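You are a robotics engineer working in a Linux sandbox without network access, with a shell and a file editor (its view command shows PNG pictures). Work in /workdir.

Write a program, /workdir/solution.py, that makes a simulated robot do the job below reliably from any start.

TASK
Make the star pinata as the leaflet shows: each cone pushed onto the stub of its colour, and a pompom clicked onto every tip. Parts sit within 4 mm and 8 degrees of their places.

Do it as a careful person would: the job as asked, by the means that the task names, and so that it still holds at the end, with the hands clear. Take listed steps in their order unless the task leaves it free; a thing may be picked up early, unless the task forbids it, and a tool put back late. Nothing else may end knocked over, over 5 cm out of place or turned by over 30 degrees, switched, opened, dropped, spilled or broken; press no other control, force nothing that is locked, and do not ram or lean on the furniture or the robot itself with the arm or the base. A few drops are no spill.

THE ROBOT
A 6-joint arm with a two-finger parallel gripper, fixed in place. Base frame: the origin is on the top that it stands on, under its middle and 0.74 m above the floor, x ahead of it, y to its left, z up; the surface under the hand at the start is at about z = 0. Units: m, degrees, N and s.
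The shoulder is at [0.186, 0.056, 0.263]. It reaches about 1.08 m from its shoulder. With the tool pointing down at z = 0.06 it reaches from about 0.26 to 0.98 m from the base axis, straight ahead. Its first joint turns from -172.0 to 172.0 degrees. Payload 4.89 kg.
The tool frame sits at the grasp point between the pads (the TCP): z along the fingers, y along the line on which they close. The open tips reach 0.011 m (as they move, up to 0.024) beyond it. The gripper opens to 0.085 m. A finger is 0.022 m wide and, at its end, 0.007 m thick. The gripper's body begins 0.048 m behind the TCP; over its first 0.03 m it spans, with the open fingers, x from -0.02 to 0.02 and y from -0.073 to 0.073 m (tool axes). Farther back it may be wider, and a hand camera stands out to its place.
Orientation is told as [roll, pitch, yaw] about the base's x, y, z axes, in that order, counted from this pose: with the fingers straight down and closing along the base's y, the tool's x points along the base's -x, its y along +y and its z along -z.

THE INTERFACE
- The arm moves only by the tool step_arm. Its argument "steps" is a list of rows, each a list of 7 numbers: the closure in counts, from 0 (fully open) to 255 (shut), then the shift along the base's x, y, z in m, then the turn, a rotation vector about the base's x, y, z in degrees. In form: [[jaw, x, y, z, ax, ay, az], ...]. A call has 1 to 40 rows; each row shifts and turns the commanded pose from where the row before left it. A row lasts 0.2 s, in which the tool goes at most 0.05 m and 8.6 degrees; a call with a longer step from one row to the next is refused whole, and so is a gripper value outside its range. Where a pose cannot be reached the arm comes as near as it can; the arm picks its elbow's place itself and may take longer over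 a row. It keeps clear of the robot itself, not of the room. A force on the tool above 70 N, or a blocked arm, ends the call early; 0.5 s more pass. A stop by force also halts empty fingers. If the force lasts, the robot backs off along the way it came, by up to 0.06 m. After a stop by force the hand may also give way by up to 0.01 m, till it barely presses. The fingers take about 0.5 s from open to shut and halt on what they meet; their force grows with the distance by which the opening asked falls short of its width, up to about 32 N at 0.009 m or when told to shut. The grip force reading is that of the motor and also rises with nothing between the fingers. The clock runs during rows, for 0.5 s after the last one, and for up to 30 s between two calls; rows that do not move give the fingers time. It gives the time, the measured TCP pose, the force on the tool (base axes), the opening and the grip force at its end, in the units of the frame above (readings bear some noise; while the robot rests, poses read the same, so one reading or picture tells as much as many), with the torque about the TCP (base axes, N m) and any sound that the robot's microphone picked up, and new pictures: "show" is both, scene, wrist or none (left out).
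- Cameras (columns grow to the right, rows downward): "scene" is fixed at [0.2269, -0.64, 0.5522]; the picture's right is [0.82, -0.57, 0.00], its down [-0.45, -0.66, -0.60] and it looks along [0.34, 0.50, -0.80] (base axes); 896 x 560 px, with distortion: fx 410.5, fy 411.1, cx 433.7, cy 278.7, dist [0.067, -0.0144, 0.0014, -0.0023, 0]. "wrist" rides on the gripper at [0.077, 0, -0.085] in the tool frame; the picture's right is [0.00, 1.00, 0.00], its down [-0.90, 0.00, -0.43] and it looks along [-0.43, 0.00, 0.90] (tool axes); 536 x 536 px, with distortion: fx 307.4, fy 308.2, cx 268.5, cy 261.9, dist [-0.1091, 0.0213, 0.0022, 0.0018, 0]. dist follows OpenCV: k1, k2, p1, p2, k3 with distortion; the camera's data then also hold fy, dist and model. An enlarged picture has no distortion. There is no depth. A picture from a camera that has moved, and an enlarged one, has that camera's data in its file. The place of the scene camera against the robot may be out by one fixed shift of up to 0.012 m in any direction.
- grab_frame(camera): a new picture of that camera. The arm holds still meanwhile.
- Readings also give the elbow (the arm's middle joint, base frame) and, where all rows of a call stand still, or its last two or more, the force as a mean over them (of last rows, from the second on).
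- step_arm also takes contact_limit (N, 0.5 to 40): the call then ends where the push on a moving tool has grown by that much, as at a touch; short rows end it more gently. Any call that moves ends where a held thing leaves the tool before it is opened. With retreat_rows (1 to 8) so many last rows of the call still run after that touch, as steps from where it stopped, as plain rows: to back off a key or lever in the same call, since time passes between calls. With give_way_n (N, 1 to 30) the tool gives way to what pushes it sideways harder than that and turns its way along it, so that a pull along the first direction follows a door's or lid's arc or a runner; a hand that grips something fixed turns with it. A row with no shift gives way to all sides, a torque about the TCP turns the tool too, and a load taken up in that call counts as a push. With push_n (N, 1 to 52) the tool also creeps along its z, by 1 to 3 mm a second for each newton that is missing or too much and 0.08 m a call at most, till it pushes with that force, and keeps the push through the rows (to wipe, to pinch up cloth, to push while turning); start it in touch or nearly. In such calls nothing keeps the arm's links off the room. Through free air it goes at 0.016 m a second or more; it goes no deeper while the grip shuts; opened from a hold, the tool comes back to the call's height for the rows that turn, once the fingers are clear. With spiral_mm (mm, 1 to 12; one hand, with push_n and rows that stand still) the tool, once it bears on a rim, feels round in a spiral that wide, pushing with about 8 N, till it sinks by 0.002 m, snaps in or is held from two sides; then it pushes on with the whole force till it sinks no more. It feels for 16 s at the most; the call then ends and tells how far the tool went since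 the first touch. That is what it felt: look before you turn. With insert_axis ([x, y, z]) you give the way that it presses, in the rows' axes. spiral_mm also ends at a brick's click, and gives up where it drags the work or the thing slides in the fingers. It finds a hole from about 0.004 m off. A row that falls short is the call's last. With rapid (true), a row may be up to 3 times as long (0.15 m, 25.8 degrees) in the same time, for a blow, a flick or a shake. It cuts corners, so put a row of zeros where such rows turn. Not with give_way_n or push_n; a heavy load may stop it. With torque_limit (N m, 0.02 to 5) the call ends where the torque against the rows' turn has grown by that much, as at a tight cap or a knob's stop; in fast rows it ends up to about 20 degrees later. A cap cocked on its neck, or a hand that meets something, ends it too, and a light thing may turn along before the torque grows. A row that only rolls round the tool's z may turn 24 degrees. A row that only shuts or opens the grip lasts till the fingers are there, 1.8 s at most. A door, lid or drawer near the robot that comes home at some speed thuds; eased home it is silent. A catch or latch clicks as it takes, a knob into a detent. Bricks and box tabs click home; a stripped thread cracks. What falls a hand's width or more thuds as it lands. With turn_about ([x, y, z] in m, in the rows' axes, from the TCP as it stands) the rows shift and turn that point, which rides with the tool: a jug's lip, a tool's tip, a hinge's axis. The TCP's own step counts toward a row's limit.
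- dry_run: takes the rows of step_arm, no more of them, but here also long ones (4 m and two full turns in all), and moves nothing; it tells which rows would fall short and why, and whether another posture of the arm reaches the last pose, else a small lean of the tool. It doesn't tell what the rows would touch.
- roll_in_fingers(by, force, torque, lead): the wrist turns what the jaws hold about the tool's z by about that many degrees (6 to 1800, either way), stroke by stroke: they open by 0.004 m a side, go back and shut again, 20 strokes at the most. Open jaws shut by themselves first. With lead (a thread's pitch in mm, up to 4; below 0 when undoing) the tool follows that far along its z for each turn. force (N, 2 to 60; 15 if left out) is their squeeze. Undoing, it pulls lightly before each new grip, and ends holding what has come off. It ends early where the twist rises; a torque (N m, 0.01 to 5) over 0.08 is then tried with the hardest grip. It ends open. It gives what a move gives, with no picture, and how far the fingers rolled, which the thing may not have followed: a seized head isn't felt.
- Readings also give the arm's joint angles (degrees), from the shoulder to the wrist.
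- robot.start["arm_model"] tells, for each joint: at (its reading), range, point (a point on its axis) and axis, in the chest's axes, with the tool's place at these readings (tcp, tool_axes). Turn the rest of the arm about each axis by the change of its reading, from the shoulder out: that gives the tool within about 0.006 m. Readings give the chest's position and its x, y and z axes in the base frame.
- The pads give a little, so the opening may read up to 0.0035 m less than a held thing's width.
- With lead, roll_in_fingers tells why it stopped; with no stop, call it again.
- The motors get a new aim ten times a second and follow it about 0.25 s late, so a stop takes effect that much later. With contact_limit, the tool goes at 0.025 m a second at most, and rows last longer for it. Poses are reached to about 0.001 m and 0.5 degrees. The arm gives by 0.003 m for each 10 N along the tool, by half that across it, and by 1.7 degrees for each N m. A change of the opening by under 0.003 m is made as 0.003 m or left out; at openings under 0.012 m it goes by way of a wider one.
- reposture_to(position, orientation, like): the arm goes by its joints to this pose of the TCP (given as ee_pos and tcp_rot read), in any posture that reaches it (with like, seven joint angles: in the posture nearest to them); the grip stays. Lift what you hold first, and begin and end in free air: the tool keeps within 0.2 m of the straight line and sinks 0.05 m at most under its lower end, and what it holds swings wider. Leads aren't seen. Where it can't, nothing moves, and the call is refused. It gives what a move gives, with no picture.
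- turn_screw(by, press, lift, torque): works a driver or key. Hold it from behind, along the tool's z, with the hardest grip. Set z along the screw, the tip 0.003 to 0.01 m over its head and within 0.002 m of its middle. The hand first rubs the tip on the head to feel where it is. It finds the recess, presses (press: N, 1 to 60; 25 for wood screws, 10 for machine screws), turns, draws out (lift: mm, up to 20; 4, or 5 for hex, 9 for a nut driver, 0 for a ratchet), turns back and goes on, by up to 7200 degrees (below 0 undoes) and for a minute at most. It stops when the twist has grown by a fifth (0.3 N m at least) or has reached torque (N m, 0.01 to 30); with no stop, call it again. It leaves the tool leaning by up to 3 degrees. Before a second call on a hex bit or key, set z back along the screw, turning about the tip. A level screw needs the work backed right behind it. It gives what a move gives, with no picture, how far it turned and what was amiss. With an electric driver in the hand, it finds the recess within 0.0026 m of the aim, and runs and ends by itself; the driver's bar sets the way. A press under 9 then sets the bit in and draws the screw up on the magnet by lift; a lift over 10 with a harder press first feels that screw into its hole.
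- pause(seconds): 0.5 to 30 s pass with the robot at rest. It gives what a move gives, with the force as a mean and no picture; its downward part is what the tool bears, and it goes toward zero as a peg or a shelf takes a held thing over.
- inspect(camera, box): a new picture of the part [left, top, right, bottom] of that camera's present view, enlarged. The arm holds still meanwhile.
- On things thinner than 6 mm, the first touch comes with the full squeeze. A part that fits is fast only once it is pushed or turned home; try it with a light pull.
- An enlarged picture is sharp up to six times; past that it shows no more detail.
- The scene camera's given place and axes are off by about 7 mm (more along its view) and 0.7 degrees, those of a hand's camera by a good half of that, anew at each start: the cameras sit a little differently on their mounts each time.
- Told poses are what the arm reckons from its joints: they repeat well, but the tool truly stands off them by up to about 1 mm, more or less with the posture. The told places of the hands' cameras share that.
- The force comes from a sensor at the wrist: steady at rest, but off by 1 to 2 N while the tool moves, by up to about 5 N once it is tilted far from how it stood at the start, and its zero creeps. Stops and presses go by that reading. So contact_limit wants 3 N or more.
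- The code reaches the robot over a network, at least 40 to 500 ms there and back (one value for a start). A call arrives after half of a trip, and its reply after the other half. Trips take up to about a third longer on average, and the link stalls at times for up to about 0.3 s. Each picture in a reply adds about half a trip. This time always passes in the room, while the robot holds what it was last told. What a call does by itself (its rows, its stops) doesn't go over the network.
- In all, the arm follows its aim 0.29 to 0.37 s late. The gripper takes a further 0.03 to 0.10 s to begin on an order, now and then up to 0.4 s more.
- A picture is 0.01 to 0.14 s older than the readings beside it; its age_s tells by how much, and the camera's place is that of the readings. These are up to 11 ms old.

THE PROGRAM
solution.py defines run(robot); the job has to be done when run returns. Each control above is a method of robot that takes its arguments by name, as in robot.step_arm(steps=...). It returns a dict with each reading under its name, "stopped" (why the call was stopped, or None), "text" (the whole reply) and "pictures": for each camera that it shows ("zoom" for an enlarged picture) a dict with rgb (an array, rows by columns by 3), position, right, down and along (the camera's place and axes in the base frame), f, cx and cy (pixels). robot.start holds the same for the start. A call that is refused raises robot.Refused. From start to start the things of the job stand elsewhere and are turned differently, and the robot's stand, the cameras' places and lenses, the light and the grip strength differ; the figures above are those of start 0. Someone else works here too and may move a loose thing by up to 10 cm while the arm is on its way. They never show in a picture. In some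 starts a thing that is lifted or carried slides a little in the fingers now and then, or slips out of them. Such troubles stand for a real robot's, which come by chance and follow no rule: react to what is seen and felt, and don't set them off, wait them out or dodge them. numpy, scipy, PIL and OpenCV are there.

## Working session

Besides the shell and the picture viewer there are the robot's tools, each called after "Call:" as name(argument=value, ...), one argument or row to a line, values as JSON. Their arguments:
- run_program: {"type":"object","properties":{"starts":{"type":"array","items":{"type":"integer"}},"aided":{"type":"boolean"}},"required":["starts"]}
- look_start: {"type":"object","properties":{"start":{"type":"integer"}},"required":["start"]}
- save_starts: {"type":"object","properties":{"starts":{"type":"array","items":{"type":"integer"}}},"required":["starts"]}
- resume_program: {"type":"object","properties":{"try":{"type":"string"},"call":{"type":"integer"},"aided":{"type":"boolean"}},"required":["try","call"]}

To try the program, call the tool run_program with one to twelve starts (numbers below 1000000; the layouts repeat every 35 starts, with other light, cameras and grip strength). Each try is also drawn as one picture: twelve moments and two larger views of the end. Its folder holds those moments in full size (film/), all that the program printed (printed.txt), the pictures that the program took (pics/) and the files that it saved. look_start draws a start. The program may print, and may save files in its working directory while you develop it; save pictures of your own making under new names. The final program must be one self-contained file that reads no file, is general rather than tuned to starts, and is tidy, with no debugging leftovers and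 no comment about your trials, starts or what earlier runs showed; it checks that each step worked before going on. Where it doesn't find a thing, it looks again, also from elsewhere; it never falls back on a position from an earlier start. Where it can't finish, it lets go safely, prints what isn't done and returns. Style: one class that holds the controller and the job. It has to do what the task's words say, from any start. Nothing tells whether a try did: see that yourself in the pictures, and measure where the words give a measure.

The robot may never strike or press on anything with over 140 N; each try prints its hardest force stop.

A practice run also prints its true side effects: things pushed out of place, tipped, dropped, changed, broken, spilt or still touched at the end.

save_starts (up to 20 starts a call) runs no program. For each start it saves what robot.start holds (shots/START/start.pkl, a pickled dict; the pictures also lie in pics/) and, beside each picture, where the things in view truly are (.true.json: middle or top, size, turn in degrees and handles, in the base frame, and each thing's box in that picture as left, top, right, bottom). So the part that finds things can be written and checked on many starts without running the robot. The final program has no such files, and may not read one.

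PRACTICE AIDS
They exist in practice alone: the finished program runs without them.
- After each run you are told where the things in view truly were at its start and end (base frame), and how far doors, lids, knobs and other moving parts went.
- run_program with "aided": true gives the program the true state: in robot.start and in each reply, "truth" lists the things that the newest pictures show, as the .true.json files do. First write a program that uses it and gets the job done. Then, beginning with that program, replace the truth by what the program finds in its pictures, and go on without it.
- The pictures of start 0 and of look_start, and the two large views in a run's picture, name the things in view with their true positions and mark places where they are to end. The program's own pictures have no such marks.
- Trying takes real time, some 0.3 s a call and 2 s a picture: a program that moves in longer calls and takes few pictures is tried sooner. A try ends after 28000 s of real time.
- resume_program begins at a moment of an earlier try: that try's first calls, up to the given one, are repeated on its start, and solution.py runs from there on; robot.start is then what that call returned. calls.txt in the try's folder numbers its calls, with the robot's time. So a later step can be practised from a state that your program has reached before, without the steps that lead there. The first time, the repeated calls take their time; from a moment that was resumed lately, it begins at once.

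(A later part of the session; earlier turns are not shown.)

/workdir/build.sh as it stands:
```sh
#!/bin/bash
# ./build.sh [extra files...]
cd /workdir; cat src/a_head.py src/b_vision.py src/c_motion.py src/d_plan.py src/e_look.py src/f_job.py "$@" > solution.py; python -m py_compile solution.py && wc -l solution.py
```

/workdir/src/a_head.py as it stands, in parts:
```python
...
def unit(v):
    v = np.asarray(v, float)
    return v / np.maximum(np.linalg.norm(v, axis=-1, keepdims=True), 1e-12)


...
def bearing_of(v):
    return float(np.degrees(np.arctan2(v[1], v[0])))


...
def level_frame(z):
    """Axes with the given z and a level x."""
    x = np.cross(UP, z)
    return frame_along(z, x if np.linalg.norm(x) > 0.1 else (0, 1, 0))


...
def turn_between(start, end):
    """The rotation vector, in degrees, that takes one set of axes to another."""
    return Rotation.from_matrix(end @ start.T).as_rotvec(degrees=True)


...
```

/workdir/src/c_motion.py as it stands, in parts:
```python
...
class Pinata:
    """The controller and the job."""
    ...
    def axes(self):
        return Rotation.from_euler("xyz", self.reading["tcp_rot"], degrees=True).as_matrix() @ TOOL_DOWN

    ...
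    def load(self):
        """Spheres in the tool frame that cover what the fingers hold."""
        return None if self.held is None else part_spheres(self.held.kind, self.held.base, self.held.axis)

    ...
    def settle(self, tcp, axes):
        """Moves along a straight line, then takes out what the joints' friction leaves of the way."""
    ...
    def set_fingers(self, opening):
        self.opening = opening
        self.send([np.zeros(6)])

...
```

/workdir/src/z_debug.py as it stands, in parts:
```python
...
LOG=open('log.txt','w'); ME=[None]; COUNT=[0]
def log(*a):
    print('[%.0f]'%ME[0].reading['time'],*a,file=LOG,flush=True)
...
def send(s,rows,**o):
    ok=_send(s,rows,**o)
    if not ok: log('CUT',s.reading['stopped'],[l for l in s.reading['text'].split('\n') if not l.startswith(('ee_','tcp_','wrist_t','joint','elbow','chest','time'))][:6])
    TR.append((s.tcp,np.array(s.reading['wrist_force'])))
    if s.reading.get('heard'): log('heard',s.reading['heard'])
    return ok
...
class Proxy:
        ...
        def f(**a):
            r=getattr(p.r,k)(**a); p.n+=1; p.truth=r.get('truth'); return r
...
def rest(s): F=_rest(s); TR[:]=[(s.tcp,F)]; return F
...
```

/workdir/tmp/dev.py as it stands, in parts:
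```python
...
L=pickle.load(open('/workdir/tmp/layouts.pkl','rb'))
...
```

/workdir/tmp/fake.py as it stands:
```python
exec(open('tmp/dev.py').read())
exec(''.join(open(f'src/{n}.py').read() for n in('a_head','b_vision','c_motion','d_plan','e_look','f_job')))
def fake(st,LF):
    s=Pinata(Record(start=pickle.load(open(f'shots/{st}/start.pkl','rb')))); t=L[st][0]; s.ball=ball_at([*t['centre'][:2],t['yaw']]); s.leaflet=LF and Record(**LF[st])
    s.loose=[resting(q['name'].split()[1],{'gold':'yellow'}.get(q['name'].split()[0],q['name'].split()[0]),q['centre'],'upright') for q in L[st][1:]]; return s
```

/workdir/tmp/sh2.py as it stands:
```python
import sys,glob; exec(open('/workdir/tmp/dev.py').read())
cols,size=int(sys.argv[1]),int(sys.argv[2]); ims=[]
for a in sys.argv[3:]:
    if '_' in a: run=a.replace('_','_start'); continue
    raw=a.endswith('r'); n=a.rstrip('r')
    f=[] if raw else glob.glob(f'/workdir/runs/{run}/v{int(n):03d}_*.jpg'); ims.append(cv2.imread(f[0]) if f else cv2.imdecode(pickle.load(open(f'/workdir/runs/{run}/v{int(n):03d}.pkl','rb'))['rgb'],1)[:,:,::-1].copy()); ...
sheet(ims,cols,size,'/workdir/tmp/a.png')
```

View /workdir/runs/026_start46/film.png

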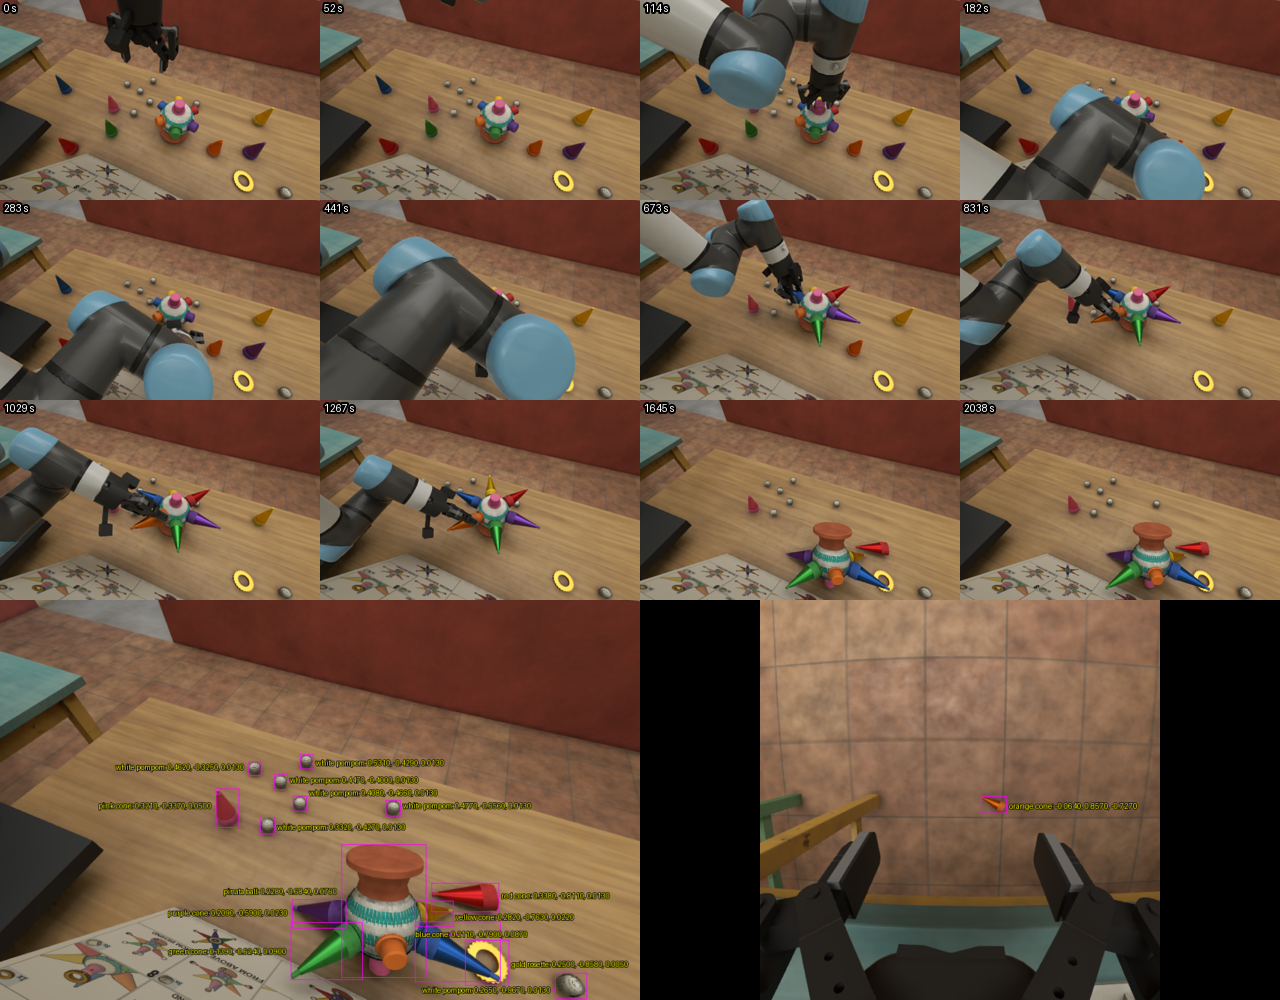

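```bash
cd /workdir && grep -v "^\[[0-9]*\]   leaf" runs/026_start46/log.txt | sed -n '4,34p' | cut -c1-420; sed -n '192,206p' runs/026_start46/log.txt | cut -c1-600
```

```text
[52] find_room -> ('leaflet', array([ 0.117, -0.566]), 90, 15, [])
[57] look_at_ball -> (12, [326.5, -603.0], 313.2, 15)
[93] calibrate -> ([0.2, 3.3, -3.4], array([ 0.58, -0.08,  0.05]))
[100] look_at_ball -> (23, [327.4, -604.7], 313.2, 15)
[100] move_ball 
[124] move_ball -> (True, [347.4, -584.7], 323)
[124] ---- call 82 fitted 0 clicked 0
[128] look_at_ball -> (26, [347.4, -584.1], 323.2, 15)
[133] pick ('cone', 'green', 'upright', [226.7, -388.1], 43)
[138]   refit 28 [-0.2, -0.5] share 0.97 upright 0
[146]   fit_piece green [29] shift [0.7, -0.3, -0.0] tilt 0.5 share 0.87
[146] pick -> (0.0389, 10.2)
[146] fit ('cone', 'green')
[156]   fit_piece green [30, 31] shift [-0.3, -0.1, 0.5] tilt 0.2 share 0.84
[157]   fit_piece green [32] shift [0.3, -0.7, -0.3] tilt 0.3 share 0.87
[184]   slide 2.5/20.0 end(h,v) [-1.9, 0.3] 1(0.1,-0.2):1.1(-1.7,-0.7) 2(-0.4,0.5):3.1(-2.0,-0.4) 2(-0.7,-0.2):1.3(-1.6,0.6) 2(-1.0,0.0):3.8(-1.1,1.7) 2(-1.2,-0.3):3.2(1.5,1.3) 2(-2.1,-0.0):1.3(0.9,-0.1) 2(-1.9,0.2):3.5(0.2,-1.4) 3(-1.9,0.3):3.7(0.0,-1.0)
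[186] SETBACK the cone does not go on ['advance:1577', 'fetch:1595', 'g:1677', 'fit:1443']
[186] ---- call 129 fitted 0 clicked 0
[192] look_at_ball -> (34, [347.1, -583.9], 322.8, 14)
[192] fit ('cone', 'green')
[201]   fit_piece green [35, 36] shift [-0.2, -0.1, 0.5] tilt 0.4 share 0.85
[202]   fit_piece green [37] shift [0.0, 0.1, -0.4] tilt 0.8 share 0.89
[229]   slide 2.7/20.0 end(h,v) [-1.0, -0.5] 2(0.1,-0.5):2.3(-1.5,-0.2) 2(-0.1,-0.1):2.0(-1.3,-0.4) 3(-0.5,0.1):2.9(-0.8,-0.9) 3(-0.5,0.0):3.4(-1.0,0.7) 3(-1.1,-0.3):1.0(1.8,1.0) 3(-0.9,-0.5):2.8(0.5,1.1) 3(-1.0,-0.5):2.9(0.2,-0.4)
[231] SETBACK the cone does not go on ['advance:1670', 'advance:1573', 'g:1677', 'fit:1443']
[231] ---- call 163 fitted 0 clicked 0
[237] look_at_ball -> (39, [347.4, -584.0], 322.8, 14)
[237] fit ('cone', 'green')
[246]   fit_piece green [40, 41] shift [-0.7, 0.1, 0.5] tilt 0.3 share 0.85
[247]   fit_piece green [42] shift [0.0, 0.1, -0.2] tilt 0.2 share 0.90
[282]   slide 9.4/20.0 end(h,v) [-0.0, 0.1] 3(-0.0,-0.2):2.7(-1.9,1.5) 3(0.2,0.1):2.1(1.1,0.1) 4(-0.6,0.0):2.8(1.1,-0.3) 4(-0.7,0.0):2.2(0.9,-0.3) 5(0.4,1.1):2.0(0.2,-1.6) 5(0.6,0.6):2.4(0.8,0.3) 5(-0.2,-0.0):1.0(1.6,2.1) 7(0.7,-0.1):0.5(-1.4,-0.2) 9(0.5,-0.0):2.0(-0.9,-0.9) 9(-0.0,0.1):2.8(-0.5,-1.3)
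[285] SETBACK the cone does not go on ['advance:1670', 'advance:1573', 'g:1677', 'fit:1443']
[1346]   fit_piece orange [155, 156] shift [-0.0, 0.3, 0.3] tilt 0.6 share 0.86
[1348]   fit_piece orange [157] shift [-0.5, -0.6, -0.9] tilt 0.5 share 0.81
[1372]   slide 2.7/20.0 end(h,v) [-0.4, -0.5] 2(0.3,-0.3):1.0(-1.3,-0.6) 2(-0.2,0.4):2.6(-0.7,-0.8) 2(-0.2,-0.0):1.3(-1.2,-1.5) 3(-0.6,0.3):3.7(-0.7,-0.6) 3(-0.6,-0.3):3.0(0.8,0.5) 2(-0.3,-0.7):1.1(0.8,2.3) 3(-0.3,-0.8):4.4(1.3,3.0) 3(-0.4,-0.5):4.3(1.3,1.2)
[1374] SETBACK the cone does not go on ['advance:1577', 'fetch:1595', 'g:1677', 'fit:1443']
[1374] ---- call 928 fitted 5 clicked 0
[1381] look_at_ball -> (159, [345.1, -585.7], 325.1, 9)
[1381] fit ('cone', 'orange')
[1390]   fit_piece orange [160, 161] shift [0.2, 0.7, 0.3] tilt 0.4 share 0.81
[1391]   fit_piece orange [162] shift [-0.2, -0.7, 1.0] tilt 0.8 share 0.70
[1423]   slide 8.0/20.0 end(h,v) [1.2, 0.6] 2(0.2,0.5):2.2(1.3,0.1) 2(0.3,0.1):1.2(1.0,2.3) 2(0.2,0.2):4.6(1.1,0.7) 2(0.5,0.3):2.4(0.2,-0.3) 3(0.8,0.4):1.0(-1.4,-1.1) 4(1.4,1.1):1.5(-0.4,-2.5) 6(0.9,0.5):1.0(1.2,2.3) 6(0.4,0.6):1.6(1.6,0.8) 7(0.5,0.7):3.5(1.2,1.5) 8(1.2,0.6):2.8(-1.5,-1.0)
[1426] SETBACK the cone does not go on ['advance:1670', 'advance:1573', 'g:1677', 'fit:1443']
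[1426] ---- call 964 fitted 5 clicked 0
[1431] heard thud, thud
[1432] survey [('cone', 'orange')]
[1451] CUT None ['wrist_force: [-0.9, 1.3, -1.3]', 'gripper_width: 0.0389', 'grip_force: 11.9', "out of reach, approached as far as the arm can: row 12 (row 12: the arm would meet the robot's body; short by 0.015 m and 7.0 degrees)"]
```

```bash
cd /workdir && grep "slide\|fit (\|pick (\|fit_piece" runs/026_start46/log.txt | sed 's/ end(h,v)//; s/fit_piece //' | cut -c1-78 | awk '{printf "%s%s", ($2=="pick"||$2=="fit")?"\n":" |", substr($0,index($0,$2))}' | sed 's/shift //g; s/share //g' | cut -c1-260; python tmp/sh2.py 4 400 026_46 29 30 31 32 157 160 161 162
```

```text
pick ('cone', 'green', 'upright', [226.7, -388.1], 43) |green [29] [0.7, -0.3, -0.0] tilt 0.5 0.87
fit ('cone', 'green') |green [30, 31] [-0.3, -0.1, 0.5] tilt 0.2 0.84 |green [32] [0.3, -0.7, -0.3] tilt 0.3 0.87 |slide 2.5/20.0 [-1.9, 0.3] 1(0.1,-0.2):1.1(-1.7,-0.7) 2(-0.4,0.5):3.1(
fit ('cone', 'green') |green [35, 36] [-0.2, -0.1, 0.5] tilt 0.4 0.85 |green [37] [0.0, 0.1, -0.4] tilt 0.8 0.89 |slide 2.7/20.0 [-1.0, -0.5] 2(0.1,-0.5):2.3(-1.5,-0.2) 2(-0.1,-0.1):2.
fit ('cone', 'green') |green [40, 41] [-0.7, 0.1, 0.5] tilt 0.3 0.85 |green [42] [0.0, 0.1, -0.2] tilt 0.2 0.90 |slide 9.4/20.0 [-0.0, 0.1] 3(-0.0,-0.2):2.7(-1.9,1.5) 3(0.2,0.1):2.1(1
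pick ('cone', 'purple', 'upright', [350.2, -874.4], 43) |purple [51] [1.0, -0.4, 0.1] tilt 0.8 0.90
fit ('cone', 'purple') |purple [52, 53] [-0.0, -0.1, 0.5] tilt 0.3 0.90 |purple [54] [-0.0, -0.1, -0.2] tilt 0.2 0.89 |slide 20.6/20.0 [0.1, 1.5] 3(0.0,0.6):3.1(1.1,1.3) 3(0.0,0.7):3.1(1.2,
pick ('cone', 'green', 'upright', [213.3, -629.8], 43) |green [59] [0.3, 0.0, 0.0] tilt 0.6 0.89
fit ('cone', 'green') |green [60, 61] [0.1, -0.1, 0.4] tilt 0.3 0.88 |green [62] [-0.0, -0.1, -0.5] tilt 0.3 0.82 |slide 2.2/20.0 [0.3, 0.6] 2(0.7,0.7):2.5(-1.5,0.5) 2(-0.3,-0.1):1.2(0.
fit ('cone', 'green') |green [65, 66] [-0.4, -0.1, 0.5] tilt 0.2 0.89 |green [67] [-0.0, 0.0, -0.5] tilt 0.1 0.84 |slide 20.5/20.0 [0.0, 0.4] 2(0.2,0.3):2.9(-1.1,1.9) 3(-0.7,0.3):1.5(1.
pick ('cone', 'red', 'upright', [119.1, -295.4], 52) |red [72] [-0.1, -0.6, -0.1] tilt 0.5 0.92
fit ('cone', 'red') |red [73, 74] [0.4, 0.2, 0.7] tilt 0.2 0.84 |red [75] [0.0, -0.4, -0.8] tilt 0.4 0.99 |slide 20.9/20.0 [-0.4, 0.1] 3(-0.0,0.5):1.8(1.2,-0.2) 4(0.0,0.5):3.3(1
pick ('cone', 'blue', 'upright', [323.1, -87.1], 52) |blue [80] [0.5, -0.3, 0.1] tilt 0.6 0.99
fit ('cone', 'blue') |blue [81, 82] [0.0, 0.1, 0.8] tilt 0.5 0.72 |blue [83] [0.2, -0.0, 0.0] tilt 0.1 0.99 |slide 20.0/20.0 [-0.8, 0.2] 2(-0.2,0.3):1.2(0.7,0.1) 4(0.1,-0.2):-0.6(
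pick ('cone', 'orange', 'upright', [307.6, -756.6], 52) |orange [88] [0.4, -0.7, -0.2] tilt 0.5 0.99
fit ('cone', 'orange') |orange [89, 90] [0.1, -0.0, 0.6] tilt 0.1 0.84 |orange [91] [0.1, 0.2, -0.7] tilt 0.3 0.91 |slide 2.4/20.0 [0.1, 0.7] 2(-0.2,0.0):2.5(1.1,0.2) 2(0.1,0.3):3.3(-1.4
fit ('cone', 'orange') |orange [94, 95] [-0.3, 0.4, 0.8] tilt 0.1 0.85 |orange [96] [0.5, 0.5, -0.2] tilt 0.4 0.91 |slide 5.9/20.0 [-0.4, 0.8] 3(-0.3,0.5):1.2(1.7,-0.2) 3(0.1,0.0):1.6(-1
fit ('cone', 'orange') |orange [99, 100] [0.5, 1.0, 0.5] tilt 0.1 0.86 |orange [101] [0.1, 0.2, 0.1] tilt 0.0 0.94 |slide 3.2/20.0 [-0.6, 0.6] 2(0.1,0.1):2.4(-1.3,-0.4) 2(0.2,0.1):2.3(-1
pick ('cone', 'orange', 'upright', [215.6, -531.0], 43) |orange [110] [0.3, -0.6, -0.1] tilt 0.5 0.97
fit ('cone', 'orange') |orange [111, 112] [0.4, -0.7, 0.4] tilt 0.3 0.82 |orange [113] [0.4, 0.3, -0.3] tilt 0.5 0.89 |slide 3.1/20.0 [0.2, 0.6] 2(-0.7,-0.1):2.0(1.9,1.2) 2(-0.2,-0.2):3.6(0
fit ('cone', 'orange') |orange [116, 117] [1.1, -0.2, 0.4] tilt 0.1 0.82 |orange [118] [0.2, 0.0, 0.3] tilt 0.5 0.80 |slide 2.9/20.0 [0.1, -0.1] 2(-0.2,0.1):1.0(0.2,-0.6) 3(-0.4,0.2):4.1(
fit ('cone', 'orange') |orange [121, 122] [0.5, 0.7, 0.2] tilt 0.2 0.82 |orange [123] [-0.0, -0.2, 0.1] tilt 0.1 0.81 |slide 4.2/20.0 [-0.3, 1.0] 3(-0.1,0.5):1.9(1.0,-0.4) 3(0.1,0.2):2.3(-
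pick ('cone', 'yellow', 'upright', [497.3, -899.5], 34) |yellow [129] [0.1, -0.7, 0.2] tilt 0.6 1.00
fit ('cone', 'yellow') |yellow [130, 131] [1.0, 0.2, 0.4] tilt 0.1 0.85 |yellow [132] [0.1, -0.2, 0.5] tilt 0.3 0.58 |slide 20.7/20.0 [0.4, -0.1] 1(0.1,-0.3):0.5(0.3,0.9) 7(0.1,0.2):0.8(-
pick ('cone', 'orange', 'upright', [236.9, -488.6], 43) |orange [137] [0.4, -0.1, -0.1] tilt 0.4 1.00
fit ('cone', 'orange') |orange [138, 139] [0.0, 0.1, 0.5] tilt 0.1 0.86 |orange [140] [0.1, -0.1, -0.2] tilt 0.6 0.91 |slide 5.5/20.0 [3.1, 0.9] 2(-0.2,-0.6):-0.3(2.0,-0.1) 3(0.0,-0.0):3.1
fit ('cone', 'orange') |orange [143, 144] [0.1, 0.4, 0.3] tilt 0.6 0.82 |orange [145] [0.1, 0.1, 0.1] tilt 1.1 0.63 |slide 3.1/20.0 [1.1, 0.8] 2(0.3,-0.1):0.6(0.8,0.4) 3(0.5,0.3):3.0(1.6
fit ('cone', 'orange')
pick ('cone', 'orange', 'upright', [271.0, -393.9], 43) |orange [154] [0.6, -0.6, -0.1] tilt 0.4 0.99
fit ('cone', 'orange') |orange [155, 156] [-0.0, 0.3, 0.3] tilt 0.6 0.86 |orange [157] [-0.5, -0.6, -0.9] tilt 0.5 0.81 |slide 2.7/20.0 [-0.4, -0.5] 2(0.3,-0.3):1.0(-1.3,-0.6) 2(-0.2,0.4):2.
fit ('cone', 'orange') |orange [160, 161] [0.2, 0.7, 0.3] tilt 0.4 0.81 |orange [162] [-0.2, -0.7, 1.0] tilt 0.8 0.70 |slide 8.0/20.0 [1.2, 0.6] 2(0.2,0.5):2.2(1.3,0.1) 2(0.3,0.1):1.2(1.0,
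```

View /workdir/tmp/a.png

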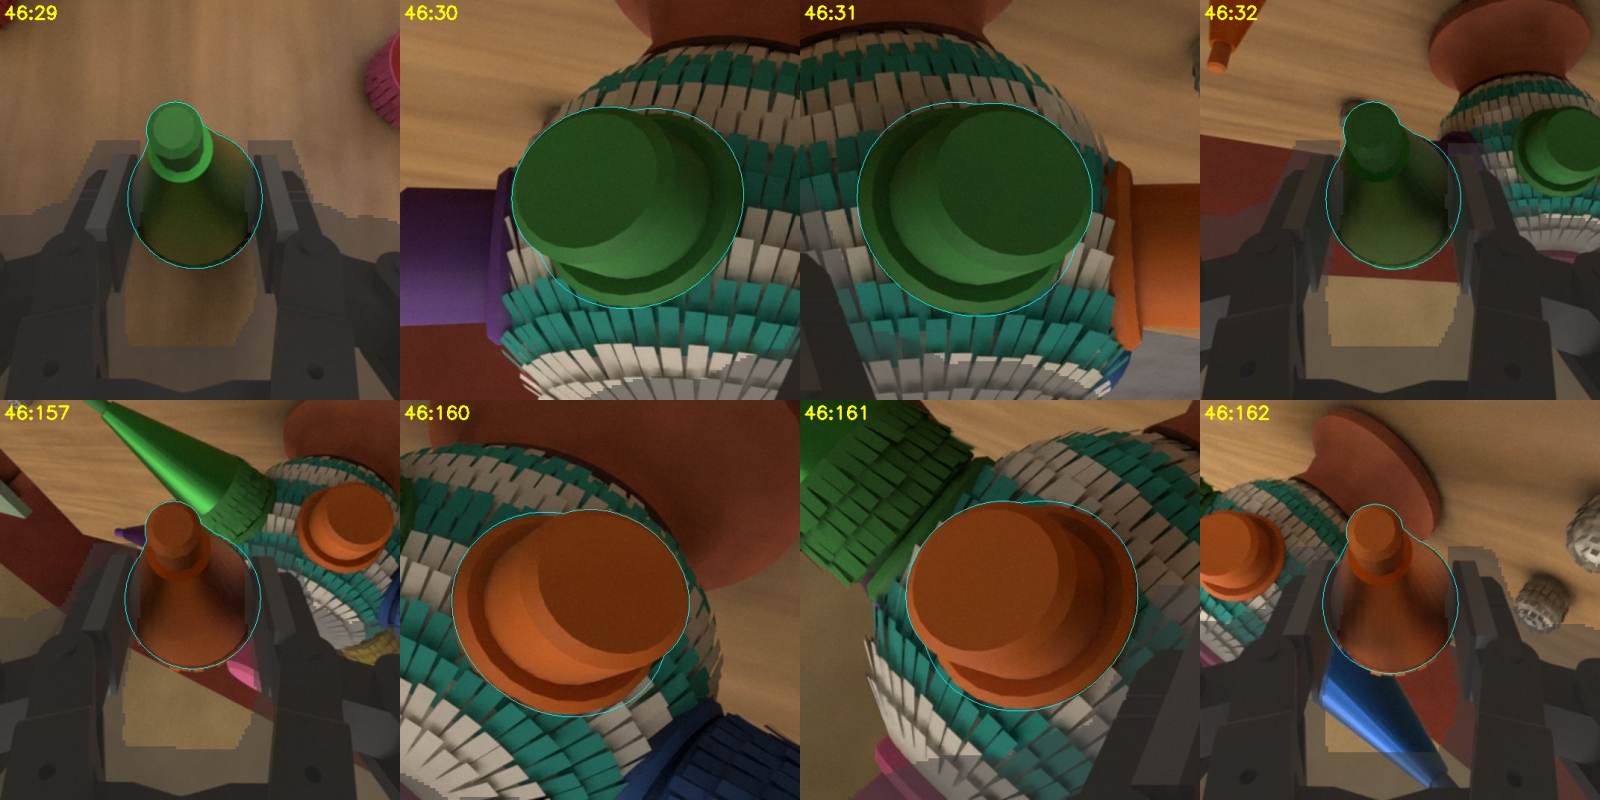

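```bash
cd /workdir && cat > tmp/slides.py <<'E'
import re,glob,sys,numpy as np
for run in sorted(sum((glob.glob(a) for a in sys.argv[1:]),[])):
    out=[]; kind=None
    for l in open(run+'/log.txt'):
        m=re.search(r"pick \('(\w+)', '(\w+)'.*, (\d+)\)",l)
        if m: kind,col,lean=m[1],m[2],m[3]
        m=re.search(r"pick -> \((.*), (.*)\)",l)
        if m and kind=='cone': out.append('\n  %s L%s w%.1f f%s'%(col[:3],lean,float(m[1])*1e3,m[2]) if 0 else '| %s%s %.1f/%.0f'%(col[:1],lean,float(m[1])*1e3,float(m[2])))
        m=re.search(r"slide (.*?)/(.*?) end\(h,v\) \[.*?\] ?(.*)",l)
        if m and kind=='cone':
            ev=re.findall(r"(-?\d+)\(.*?\):(-?[\d.]+)\(",m[3]); out.append('%s%d'%('' if float(m[1])>float(m[2])-4 else 'X',sum(float(f)>2.2 and int(d)<float(m[2])-3 for d,f in ev)))
    print(run[-11:],' '.join(out))
E
python tmp/slides.py 'runs/024_*' 'runs/026_*'
```

```text
/024_start0 | g52 40.0/10 0 | r52 39.6/10 X5 0 | p52 39.2/7 0 | y52 40.0/9 0 | b52 39.6/10 0 | o52 39.2/8 0 | p52 40.0/11 1
/024_start1 | r52 40.1/11 X5 2 | g52 40.1/11 0 | p52 39.4/9 0 | b52 40.1/11 0 | o52 40.1/11 0 | y52 39.1/8 0 | p52 38.8/8 2
/024_start2 | r52 40.0/13 4 | g52 38.7/8 0 | p52 39.7/11 0 | y52 40.0/13 0 | o52 40.0/15 0 | b52 38.7/10 0 | p52 40.0/12 0
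/024_start3 | p52 39.6/10 0 | g52 39.2/10 0 | r52 40.0/11 0 | o52 38.9/9 0 | y52 39.6/10 0 | b52 40.0/13 0 | p52 39.2/8 1
/024_start4 | r52 40.3/9 X5 0 | g52 39.5/7 X5 0 | p43 39.5/6 0 | y52 39.5/7 0 | o52 39.5/9 0 | b52 39.1/7 0 | p52 39.1/6 0
/024_start6 | p52 40.0/13 0 | r52 40.0/12 X5 4 | g52 40.0/11 0 | y52 39.2/8 1 | o52 40.0/14 0 | b52 38.9/10 0 | p52 40.0/14 2
026_start40 | p52 40.0/10 0 | r52 40.0/12 0 | g52 39.2/9 0 | y52 39.2/8 0 | o52 40.4/11 0 | b52 40.0/11 2 | p59 40.0/9 3
026_start42 | p52 40.0/12 1 | r43 40.0/10 2 | g34 40.0/12 1 | o52 39.6/10 1 | y52 39.2/10 0 | b34 40.0/13 | b43 40.0/12 2 | p52 40.0/10 1
026_start43 | p52 40.0/16 0 | g52 39.7/13 0 | r34 39.2/12 0 | y52 40.0/15 1 | o52 40.0/15 0 | b52 40.0/15 3 | p52 40.0/15 1
026_start44 | r52 39.3/9 0 | g52 40.0/12 0 | p52 40.0/13 0 | y52 39.3/10 0 | o52 39.3/10 0 | b52 40.0/12 0 | p52 38.7/9 2
026_start45 | g59 40.0/9
026_start46 | g43 38.9/10 X5 X5 X4 | p43 39.6/17 2 | g43 38.4/11 X4 1 | r52 38.9/12 1 | b52 39.1/14 0 | o52 38.9/11 X5 X5 X5 | o43 38.9/11 X5 X5 X5 | y34 38.9/11 0 | o43 38.9/10 X5 X5 | o43 38.9/12 X5 X4
```

```bash
cd /workdir && ls runs/026_start46/s0*.pkl | xargs -n1 basename | tr '\n' ' '; grep "slide" runs/026_start46/log.txt | sed -n '4p;7p;8p;9p;10p' | cut -c1-900; sed -n 940,965p runs/026_start46/calls.txt | tr '\n' ';'
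```

```text
s0000.pkl s0082.pkl s0129.pkl s0163.pkl s0202.pkl s0225.pkl s0279.pkl s0324.pkl s0365.pkl s0420.pkl s0472.pkl s0518.pkl s0554.pkl s0588.pkl s0608.pkl s0659.pkl s0691.pkl s0722.pkl s0786.pkl s0835.pkl s0868.pkl s0877.pkl s0928.pkl s0964.pkl [406]   slide 20.6/20.0 end(h,v) [0.1, 1.5] 3(0.0,0.6):3.1(1.1,1.3) 3(0.0,0.7):3.1(1.2,1.8) 3(0.2,0.6):1.7(-2.5,2.3) 11(-0.3,1.4):0.6(1.1,-1.3) 21(0.1,1.5):3.7(-0.6,0.6)
[600]   slide 20.9/20.0 end(h,v) [-0.4, 0.1] 3(-0.0,0.5):1.8(1.2,-0.2) 4(0.0,0.5):3.3(1.6,1.0) 4(-0.2,-0.4):-0.4(-0.2,2.2) 6(1.0,0.0):1.2(-1.8,0.6) 7(0.6,0.5):-0.5(-0.4,-1.4) 8(0.2,0.7):0.9(1.4,-0.7) 11(0.3,0.8):1.5(-0.2,-2.3) 15(0.6,0.4):0.9(-2.1,0.0) 20(-0.3,0.2):0.8(1.4,-0.2) 21(-0.4,0.1):3.3(1.4,0.3)
[673]   slide 20.0/20.0 end(h,v) [-0.8, 0.2] 2(-0.2,0.3):1.2(0.7,0.1) 4(0.1,-0.2):-0.6(-0.2,1.5) 6(-0.1,0.1):0.0(-0.4,0.9) 8(0.2,0.2):0.3(-1.4,1.1) 12(-0.7,0.6):0.9(0.4,-0.4) 13(-0.2,0.9):1.3(-0.3,-1.6) 14(-0.9,1.3):1.2(-0.1,-1.5) 17(-0.2,0.5):1.0(-1.2,-1.0) 19(-1.2,0.0):-0.2(0.2,1.0) 20(-0.8,0.2):3.2(-0.9,0.2)
[739]   slide 2.4/20.0 end(h,v) [0.1, 0.7] 2(-0.2,0.0):2.5(1.1,0.2) 2(0.1,0.3):3.3(-1.4,0.2) 2(0.1,0.3):0.6(-1.1,0.3) 2(-0.1,0.2):2.9(1.0,1.7) 2(0.1,0.6):4.6(-0.4,-0.1) 2(0.1,0.7):3.8(0.2,0.1)
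[789]   slide 5.9/20.0 end(h,v) [-0.4, 0.8] 3(-0.3,0.5):1.2(1.7,-0.2) 3(0.1,0.0):1.6(-1.0,1.3) 4(0.3,0.6):4.1(-0.6,-0.4) 4(0.2,0.4):1.0(-0.8,2.5) 5(0.0,0.5):4.8(-0.6,0.5) 5(-0.0,0.5):3.8(-0.2,-0.3) 6(0.2,0.8):4.3(-0.6,-0.3) 6(-0.4,0.8):2.4(0.8,-1.1)
940 1391.1 s pause;941 1391.2 s inspect;942 1393.2 s step_arm;943 1394.4 s step_arm;944 1395.3 s step_arm;945 1396.3 s pause;946 1397.9 s step_arm;947 1399.4 s step_arm;948 1401.0 s step_arm;949 1402.5 s step_arm;950 1404.1 s step_arm;951 1405.6 s step_arm;952 1407.2 s step_arm;953 1408.7 s step_arm;954 1410.2 s step_arm;955 1411.8 s step_arm;956 1413.3 s step_arm;957 1414.9 s step_arm;958 1416.4 s step_arm;959 1418.0 s step_arm;960 1419.5 s step_arm;961 1421.0 s step_arm;962 1422.6 s step_arm;963 1424.3 s step_arm;964 1425.5 s step_arm;965 1431.4 s step_arm;
```

```bash
cd /workdir && cp runs/026_start46/s0928.pkl tmp/resume.pkl && cat > tmp/x1.py <<'E'
def probe(s,tcp,axes,seat,limit,pat):
    A=level_frame(seat.axis)
    s.settle(tcp+0.003*seat.axis,axes); zero=s.rest()
    def show(tag):
        F=(np.array(s.reading['wrist_force'])-zero)@A; p=1e3*(s.tcp-tcp)@A
        print('%s d%.1f(%.1f,%.1f) F%.1f(%.1f,%.1f) w%.1f/%.0f r%s'%(tag,-p[2],p[0],p[1],F[2],F[0],F[1],1e3*s.reading['gripper_width'],s.reading['grip_force'],(turn_between(axes,s.axes)@A).round(1).tolist()),file=LOG); return F,p
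    def step(v,tw=(0,0,0)): s.send([np.append(A@np.array(v)*1e-3,A@np.array(tw,float))]+3*[np.zeros(6)])
    print('tool y in seat frame',(axes[:,1]@A).round(2),file=LOG)
    line=np.zeros(2)
    def push(tag,n,stop):
        nonlocal line
        F,p=show(tag); hits=0
        for k in range(n):
            step([*(0.6*(line-p[:2])),0.4 if F[2]>2.2 else -1.0]); F,p=show(tag)
            line=line+unit(F[:2])*np.clip(0.4*(np.linalg.norm(F[:2])-.5),0,.7); hits+=F[2]>2.2
            if hits>=stop or -p[2]>18: break
        return -p[2]
    d=push('a',16,4)
    if d<18:
        s.set_fingers(0.0395); d=push('soft',20,5)
    raise SystemError
Pinata.slide_on=probe
_r2=run
def run(robot):
    try: _r2(robot)
    except SystemError: pass
E
./build.sh src/z_debug.py tmp/x1.py
```

```text
1755 solution.py
```

Call:
resume_program(
  try="026_start46",
  call=928,
)

```text
start 46: the program ran to its end; ended at 1439 s after 46 calls; force stops 0; side effects: none; picture: runs/027_start46/film.png
truly, at the start (base frame, m): pinata ball middle [0.327, -0.604, 0.092], turned -47.0 degrees; red cone middle [0.119, -0.294, 0.05], turned -21.0 degrees; yellow cone middle [0.496, -0.9, 0.05], turned 54.0 degrees; blue cone middle [0.325, -0.085, 0.05], turned 101.0 degrees; orange cone middle [0.307, -0.757, 0.05], turned 148.0 degrees; green cone middle [0.226, -0.388, 0.05], turned 24.0 degrees; purple cone middle [0.349, -0.873, 0.05], turned 33.0 degrees; pink cone middle [0.321, -0.337, 0.05], turned 92.0 degrees; gold rosette middle [0.25, -0.858, 0.005], turned -85.0 degrees; white pompom middle [0.265, -0.967, 0.013], turned -70.0 degrees; white pompom middle [0.531, -0.429, 0.013], turned 147.0 degrees; white pompom middle [0.477, -0.656, 0.013], turned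 -119.0 degrees; white pompom middle [0.408, -0.466, 0.013], turned 65.0 degrees; white pompom middle [0.332, -0.427, 0.013], turned -169.0 degrees; white pompom middle [0.447, -0.4, 0.013], turned -28.0 degrees; white pompom middle [0.462, -0.325, 0.013], turned -41.0 degrees
truly, at the end (base frame, m): pinata ball middle [0.345, -0.585, 0.092], turned -35.0 degrees; red cone middle [0.431, -0.645, 0.118], turned 70.0 degrees; yellow cone middle [0.44, -0.541, 0.117], turned 115.0 degrees; blue cone middle [0.352, -0.48, 0.117], turned 160.0 degrees; orange cone middle [0.18, -0.574, 0.014], turned -39.0 degrees; green cone middle [0.25, -0.629, 0.119], turned 110.0 degrees; purple cone middle [0.336, -0.691, 0.117], turned 97.0 degrees; gold rosette middle [0.25, -0.858, 0.005], turned -85.0 degrees; white pompom middle [0.265, -0.967, 0.013], turned -70.0 degrees; white pompom middle [0.531, -0.429, 0.013], turned 147.0 degrees; white pompom middle [0.477, -0.656, 0.013], turned -119.0 degrees; white pompom middle [0.408, -0.466, 0.013], turned 65.0 degrees; white pompom middle [0.332, -0.427, 0.013], turned -169.0 degrees; white pompom middle [0.447, -0.4, 0.013], turned -28.0 degrees; white pompom middle [0.462, -0.325, 0.013], turned -41.0 degrees; leaflet middle [0.03, -0.565, 0.133], turned 90.0 degrees
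fitted 5 clicked 0 setbacks 0 pics 162 cpu 1
```

```bash
cd /workdir && cut -c1-150 runs/027_start46/log.txt
```

```text
[1374] ---- call 928 fitted 5 clicked 0
[1381] look_at_ball -> (159, [345.1, -585.6], 325.1, 9)
[1381] fit ('cone', 'orange')
[1390]   fit_piece orange [160, 161] shift [0.5, 0.6, 0.2] tilt 0.6 share 0.84
[1391]   fit_piece orange [162] shift [-0.2, -0.7, 0.9] tilt 0.8 share 0.72
tool y in seat frame [-0.77 -0.64 -0.  ]
a d-2.4(0.3,-0.0) F0.0(0.0,0.0) w38.9/11 r[-0.3, 0.3, 0.2]
a d-1.6(0.7,0.0) F-0.1(-0.3,0.3) w38.9/11 r[-0.3, 0.3, 0.2]
a d-1.2(-0.1,-0.2) F-0.1(0.2,0.3) w38.9/12 r[-0.3, 0.3, 0.2]
a d0.2(-0.4,0.4) F0.4(-0.1,0.5) w38.9/11 r[-0.3, 0.3, 0.2]
a d1.1(0.2,0.3) F-0.1(0.2,0.1) w38.9/12 r[-0.3, 0.3, 0.2]
a d1.6(0.4,0.7) F2.9(1.0,0.0) w38.9/12 r[-0.3, 0.0, 0.3]
a d1.7(0.3,0.5) F2.3(1.8,1.8) w38.9/12 r[-0.3, 0.1, 0.4]
a d1.5(0.5,-0.1) F1.6(1.0,2.1) w38.9/11 r[-0.2, 0.2, 0.4]
a d1.7(0.5,0.2) F4.0(1.4,0.8) w38.9/11 r[-0.4, -0.0, 0.2]
a d2.1(0.7,0.9) F1.9(-1.2,-1.7) w38.9/12 r[-0.4, 0.3, 0.2]
a d2.3(1.1,1.1) F3.5(-0.8,-0.7) w38.9/12 r[-0.4, 0.3, 0.3]
[1416] heard thud
soft d2.8(0.6,1.5) F0.1(-0.2,0.2) w39.1/0 r[-0.1, 0.4, -0.1]
soft d3.8(1.1,0.9) F0.4(0.4,0.0) w39.1/0 r[-0.1, 0.4, -0.1]
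soft d5.2(0.9,0.9) F0.3(0.3,0.4) w39.1/0 r[-0.1, 0.4, -0.1]
soft d6.1(1.1,0.6) F0.4(0.0,0.3) w39.1/0 r[-0.1, 0.4, -0.1]
soft d7.2(1.1,0.6) F0.6(0.1,0.8) w39.1/0 r[-0.1, 0.4, -0.1]
soft d7.8(0.2,0.6) F0.5(0.3,0.4) w39.1/0 r[-0.1, 0.4, -0.1]
soft d9.2(1.2,1.0) F0.3(-0.3,0.0) w39.1/0 r[-0.1, 0.4, -0.1]
soft d9.2(1.2,1.1) F0.7(0.3,-0.4) w39.1/0 r[-0.1, 0.4, -0.1]
soft d10.8(0.7,0.3) F0.6(0.5,0.2) w39.1/0 r[-0.1, 0.4, -0.1]
soft d12.1(0.6,0.2) F0.5(0.6,0.3) w39.1/0 r[-0.1, 0.4, -0.1]
soft d12.9(0.9,0.6) F0.1(0.1,0.4) w39.1/0 r[-0.1, 0.4, -0.1]
soft d14.3(0.8,1.0) F0.2(0.1,0.3) w39.1/0 r[-0.1, 0.4, -0.1]
soft d15.3(1.5,0.9) F0.2(0.6,0.4) w39.1/0 r[-0.1, 0.4, -0.1]
soft d15.9(0.5,1.1) F0.4(-0.2,0.7) w39.1/0 r[-0.1, 0.4, -0.1]
soft d16.5(1.3,1.4) F0.5(0.1,0.3) w39.1/0 r[-0.1, 0.4, -0.1]
soft d18.2(0.6,0.5) F0.4(0.2,0.5) w39.1/0 r[-0.1, 0.4, -0.1]
```

```bash
cd /workdir && cat > tmp/t6.py <<'E'
exec(open('tmp/fake.py').read()); import re
R=[]
for run in sorted(glob.glob('runs/024_*')+glob.glob('runs/026_*')):
    st=int(run.split('start')[1]); txt=open(run+'/log.txt').read(); seen=set()
    for m in re.finditer(r"pick \('cone', '(\w+)', 'upright', .*?, (\d+)\)\n.*?refit (\d+) .*\n.*\n.*pick -> \((.*), (.*)\)",txt):
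        if m[1] in seen: continue
        seen.add(m[1]); d=pickle.load(open(f'{run}/v{int(m[3]):03d}.pkl','rb')); yaw=[q['yaw'] for q in L[st%35] if q['name']==m[1]+' cone'][0]
        R.append((st,(bearing_of(d['tool'][1][:,1])-yaw)%180,float(m[4])*1e3,float(m[5]),m[1],int(m[2])))
a=np.array([r[1] for r in R]); w=np.array([r[2] for r in R]); S=np.array([r[0] for r in R]); w0=w-np.array([w[S==s].mean() for s in S])
for n in (2,4,6,8,10,12,14,16,18,20,24,32): print(n,round(abs(np.mean(w0*np.exp(1j*n*np.radians(a))))/w0.std(),2),end=' | ')
print(); print(' '.join('%d:%.0f:%.1f'%r[:3] for r in sorted(R,key=lambda r:r[1])))
E
python tmp/t6.py
```

```text
Traceback (most recent call last):
  File "/workdir/tmp/t6.py", line 7, in <module>
    seen.add(m[1]); d=pickle.load(open(f'{run}/v{int(m[3]):03d}.pkl','rb')); yaw=[q['yaw'] for q in L[st%35] if q['name']==m[1]+' cone'][0]
                                                                                 ~~~~~~~~~~~~~~~~~~~~~~~~~~~~~~~~~~~~~~~~~~~~~~~~~~~~~~~^^^
IndexError: list index out of range
```

```bash
cd /workdir && python - <<'E'
import pickle
L=pickle.load(open('tmp/layouts.pkl','rb'))
print([(k,len(L[k])) for k in range(35) if len(L[k])!=16]); print(L[0][1])
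E
sed -i "s/if q\['name'\]==m\[1\]+' cone'\]\[0\]/if q['name']==m[1]+' cone']; yaw=yaw[0] if yaw else np.nan/; s/^a=np.array/R=[r for r in R if r[1]==r[1]]; a=np.array/" tmp/t6.py; python tmp/t6.py
```

```text
[(6, 15), (11, 15)]
{'name': 'red cone', 'centre': [0.776, -0.393, 0.05], 'size': [0.041, 0.041, 0.099], 'yaw': 167.0, 'tilt': 0, 'foot_top_z': [0.0, 0.099], 'box': [234, 392, 258, 449]}
2 0.09 | 4 0.14 | 6 0.25 | 8 0.21 | 10 0.03 | 12 0.6 | 14 0.05 | 16 0.12 | 18 0.1 | 20 0.05 | 24 0.28 | 32 0.08 | 
42:2:40.0 44:5:40.0 43:8:39.7 0:13:39.2 42:16:39.2 46:16:38.9 40:19:39.2 6:23:40.0 0:24:40.0 3:25:40.0 1:27:40.1 42:27:40.0 0:28:40.0 43:29:40.0 6:29:40.0 2:30:40.0 45:33:40.0 40:33:40.4 2:35:40.0 4:45:39.1 6:45:38.9 40:46:39.2 3:48:39.2 4:50:39.5 1:56:40.1 43:57:40.0 40:62:40.0 44:62:40.0 46:69:39.1 4:71:39.5 1:72:39.1 44:72:39.3 3:73:38.9 0:74:39.2 4:79:39.5 1:80:39.4 42:82:40.0 43:86:40.0 46:87:39.6 43:91:40.0 6:92:40.0 40:93:40.0 42:93:40.0 3:93:40.0 3:98:39.6 6:105:39.2 44:107:39.3 46:111:38.9 42:112:40.0 0:113:39.6 2:114:40.0 1:115:40.1 6:118:40.0 46:122:38.9 40:126:40.0 42:130:39.6 4:132:39.1 2:134:38.7 1:135:38.8 2:135:38.7 44:136:38.7 43:138:39.2 40:141:40.0 0:143:39.6 44:145:40.0 2:153:40.0 4:154:40.3 1:155:40.1 43:155:40.0 46:156:38.9 0:158:40.0 3:162:39.2 44:163:39.3 3:170:39.6 4:171:39.5 2:171:39.7
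```

```bash
cd /workdir && grep -A3 "call 472\|call 420" runs/026_start46/log.txt | cut -c1-100; cp runs/026_start46/s0472.pkl tmp/resume.pkl && python - <<'E'
s=open('tmp/x1.py').read()
s=s.replace("""    if d<18:
        s.set_fingers(0.0395); d=push('soft',20,5)
""","""    if d<18:
        for k in range(3): step([0,0,0.8]); show('back')
        for k in range(14):
            F,p=show('tw'); step([*(0.6*(line-p[:2])),0 if F[2]>2.2 else -1.0],(0,0,4 if k==0 else 8*(-1)**k))
""")+"GRIPS['cone'].shut=0.038\n"
open('tmp/x1.py','w').write(s)
E
./build.sh src/z_debug.py tmp/x1.py
```

```text
[603] ---- call 420 fitted 3 clicked 0
[608] look_at_ball -> (77, [366.4, -584.4], 323.8, 12)
[614] pick ('cone', 'blue', 'upright', [323.1, -87.1], 52)
[618]   refit 79 [2.4, 1.3] share 0.96 upright 0
--
[676] ---- call 472 fitted 4 clicked 0
[682] look_at_ball -> (85, [366.2, -584.6], 323.5, 11)
[686] pick ('cone', 'orange', 'upright', [307.6, -756.6], 52)
[693]   refit 87 [0.6, -0.8] share 1.00 upright 0
1758 solution.py
```

Call:
resume_program(
  try="026_start46",
  call=472,
)

```text
start 46: the program ran to its end; ended at 777 s after 69 calls; force stops 0; side effects: pn orange is still touched; picture: runs/028_start46/film.png
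truly, at the start (base frame, m): pinata ball middle [0.327, -0.604, 0.092], turned -47.0 degrees; red cone middle [0.119, -0.294, 0.05], turned -21.0 degrees; yellow cone middle [0.496, -0.9, 0.05], turned 54.0 degrees; blue cone middle [0.325, -0.085, 0.05], turned 101.0 degrees; orange cone middle [0.307, -0.757, 0.05], turned 148.0 degrees; green cone middle [0.226, -0.388, 0.05], turned 24.0 degrees; purple cone middle [0.349, -0.873, 0.05], turned 33.0 degrees; pink cone middle [0.321, -0.337, 0.05], turned 92.0 degrees; gold rosette middle [0.25, -0.858, 0.005], turned -85.0 degrees; white pompom middle [0.265, -0.967, 0.013], turned -70.0 degrees; white pompom middle [0.531, -0.429, 0.013], turned 147.0 degrees; white pompom middle [0.477, -0.656, 0.013], turned -119.0 degrees; white pompom middle [0.408, -0.466, 0.013], turned 65.0 degrees; white pompom middle [0.332, -0.427, 0.013], turned -169.0 degrees; white pompom middle [0.447, -0.4, 0.013], turned -28.0 degrees; white pompom middle [0.462, -0.325, 0.013], turned -41.0 degrees
truly, at the end (base frame, m): pinata ball middle [0.367, -0.586, 0.092], turned -37.0 degrees; red cone middle [0.451, -0.649, 0.118], turned 67.0 degrees; yellow cone middle [0.496, -0.9, 0.05], turned 54.0 degrees; blue cone middle [0.379, -0.481, 0.117], turned 152.0 degrees; orange cone middle [0.284, -0.524, 0.12], turned 70.0 degrees; green cone middle [0.271, -0.626, 0.119], turned 109.0 degrees; purple cone middle [0.355, -0.69, 0.117], turned 98.0 degrees; pink cone middle [0.321, -0.337, 0.05], turned 92.0 degrees; gold rosette middle [0.25, -0.858, 0.005], turned -85.0 degrees; white pompom middle [0.265, -0.967, 0.013], turned -70.0 degrees; white pompom middle [0.531, -0.429, 0.013], turned 147.0 degrees; white pompom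 middle [0.477, -0.656, 0.013], turned -119.0 degrees; white pompom middle [0.408, -0.466, 0.013], turned 65.0 degrees; white pompom middle [0.332, -0.427, 0.013], turned -169.0 degrees; white pompom middle [0.447, -0.4, 0.013], turned -28.0 degrees; leaflet middle [0.03, -0.565, 0.133], turned 90.0 degrees
fitted 4 clicked 0 setbacks 0 pics 91 cpu 4
```

```bash
cd /workdir && cut -c1-150 runs/028_start46/log.txt
```

```text
[676] ---- call 472 fitted 4 clicked 0
[682] look_at_ball -> (85, [366.3, -584.4], 323.5, 11)
[686] pick ('cone', 'orange', 'upright', [308.1, -757.2], 52)
[694]   refit 87 [0.1, -0.3] share 1.00 upright 0
[704]   fit_piece orange [88] shift [0.3, -0.3, 0.2] tilt 0.6 share 0.97
[704] pick -> (0.04, 11.0)
[704] fit ('cone', 'orange')
[716]   fit_piece orange [89, 90] shift [-0.2, -0.3, 0.7] tilt 0.0 share 0.83
[717]   fit_piece orange [91] shift [-0.1, 0.2, -0.3] tilt 0.1 share 0.98
tool y in seat frame [-1.   -0.01  0.01]
a d-2.5(-0.0,-0.5) F0.0(0.0,0.0) w40.0/10 r[0.0, -0.4, 0.3]
a d-2.2(0.2,-0.0) F-0.1(0.1,-0.8) w40.0/11 r[0.0, -0.4, 0.3]
a d-0.7(-0.3,0.1) F0.1(0.3,-0.9) w40.0/11 r[0.0, -0.4, 0.3]
a d0.1(0.5,0.4) F-0.3(0.1,-0.4) w40.0/11 r[0.0, -0.4, 0.3]
a d1.0(-0.5,-0.7) F-0.3(-0.1,-0.6) w40.0/11 r[0.0, -0.4, 0.3]
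a d1.7(0.2,-0.5) F0.5(-0.7,-0.4) w40.0/11 r[0.0, -0.4, 0.3]
a d1.8(0.4,-0.2) F2.9(-1.6,-0.2) w40.0/11 r[0.0, -0.3, 0.4]
a d2.4(-0.3,0.2) F1.4(1.9,0.1) w40.0/11 r[0.0, -0.6, 0.4]
a d3.3(0.1,0.2) F0.3(0.1,1.5) w40.0/11 r[0.1, -0.4, 0.3]
a d4.3(-0.0,-0.1) F0.9(0.9,1.6) w40.0/11 r[0.1, -0.5, 0.4]
a d4.9(0.0,-0.0) F2.0(-1.0,1.7) w40.0/11 r[0.1, -0.3, 0.4]
a d6.3(0.1,0.3) F-0.4(0.7,-0.1) w40.0/11 r[0.0, -0.4, 0.3]
a d7.7(-0.3,0.3) F-0.1(0.3,-0.7) w40.0/11 r[0.0, -0.4, 0.3]
a d8.6(0.3,0.5) F0.0(0.5,-0.9) w40.8/14 r[0.0, -0.4, 0.3]
a d9.4(0.8,0.5) F0.1(0.0,-0.6) w40.8/13 r[-0.1, -0.4, 0.3]
a d10.6(0.4,1.0) F0.2(0.2,-0.1) w40.8/14 r[0.0, -0.4, 0.3]
a d11.7(0.2,0.5) F0.1(0.4,-0.7) w40.8/14 r[0.0, -0.4, 0.3]
back d10.7(-0.5,0.6) F0.1(0.5,-0.8) w40.8/13 r[0.0, -0.4, 0.3]
back d10.3(0.5,0.4) F0.2(0.2,-0.7) w40.8/13 r[0.0, -0.4, 0.3]
back d9.4(-0.1,1.2) F-0.1(0.8,-1.3) w40.8/13 r[0.0, -0.5, 0.4]
tw d9.4(-0.1,1.2) F-0.1(0.8,-1.3) w40.8/13 r[0.0, -0.5, 0.4]
tw d10.3(-0.0,0.1) F-0.3(-0.8,-0.4) w40.8/13 r[-0.2, -0.2, 4.1]
tw d11.2(0.4,0.6) F-0.3(0.5,-0.4) w40.8/14 r[-0.2, -0.2, -3.5]
tw d11.9(0.1,0.4) F-0.8(-0.5,-0.6) w40.8/13 r[0.1, -0.4, 4.3]
tw d13.5(0.5,0.2) F-0.3(0.2,-0.7) w40.8/13 r[-0.2, -0.0, -3.8]
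tw d14.3(0.1,0.4) F-0.4(0.1,-0.4) w40.8/14 r[0.0, 0.1, 4.3]
tw d15.5(0.8,0.5) F-0.5(0.3,-0.7) w40.8/13 r[0.2, -0.2, -3.8]
tw d16.4(0.4,0.4) F0.6(-2.5,-1.0) w40.0/11 r[-0.1, -0.2, 4.0]
tw d16.7(0.6,0.5) F0.5(1.5,-0.9) w40.0/11 r[-0.0, -0.3, -3.7]
tw d18.0(0.2,0.7) F0.6(-1.9,-1.5) w40.0/11 r[0.0, -0.2, 4.2]
tw d19.4(0.4,0.6) F0.4(2.1,-1.0) w40.0/11 r[-0.1, -0.2, -3.9]
tw d19.6(-0.0,0.8) F2.9(-0.3,-1.4) w40.8/13 r[-0.3, -0.1, 4.2]
tw d19.8(0.5,0.5) F1.0(1.2,-1.4) w40.8/13 r[-0.1, -0.2, -3.5]
tw d20.8(0.3,0.4) F1.8(-0.4,0.7) w40.8/13 r[-0.2, -0.0, 4.0]
```

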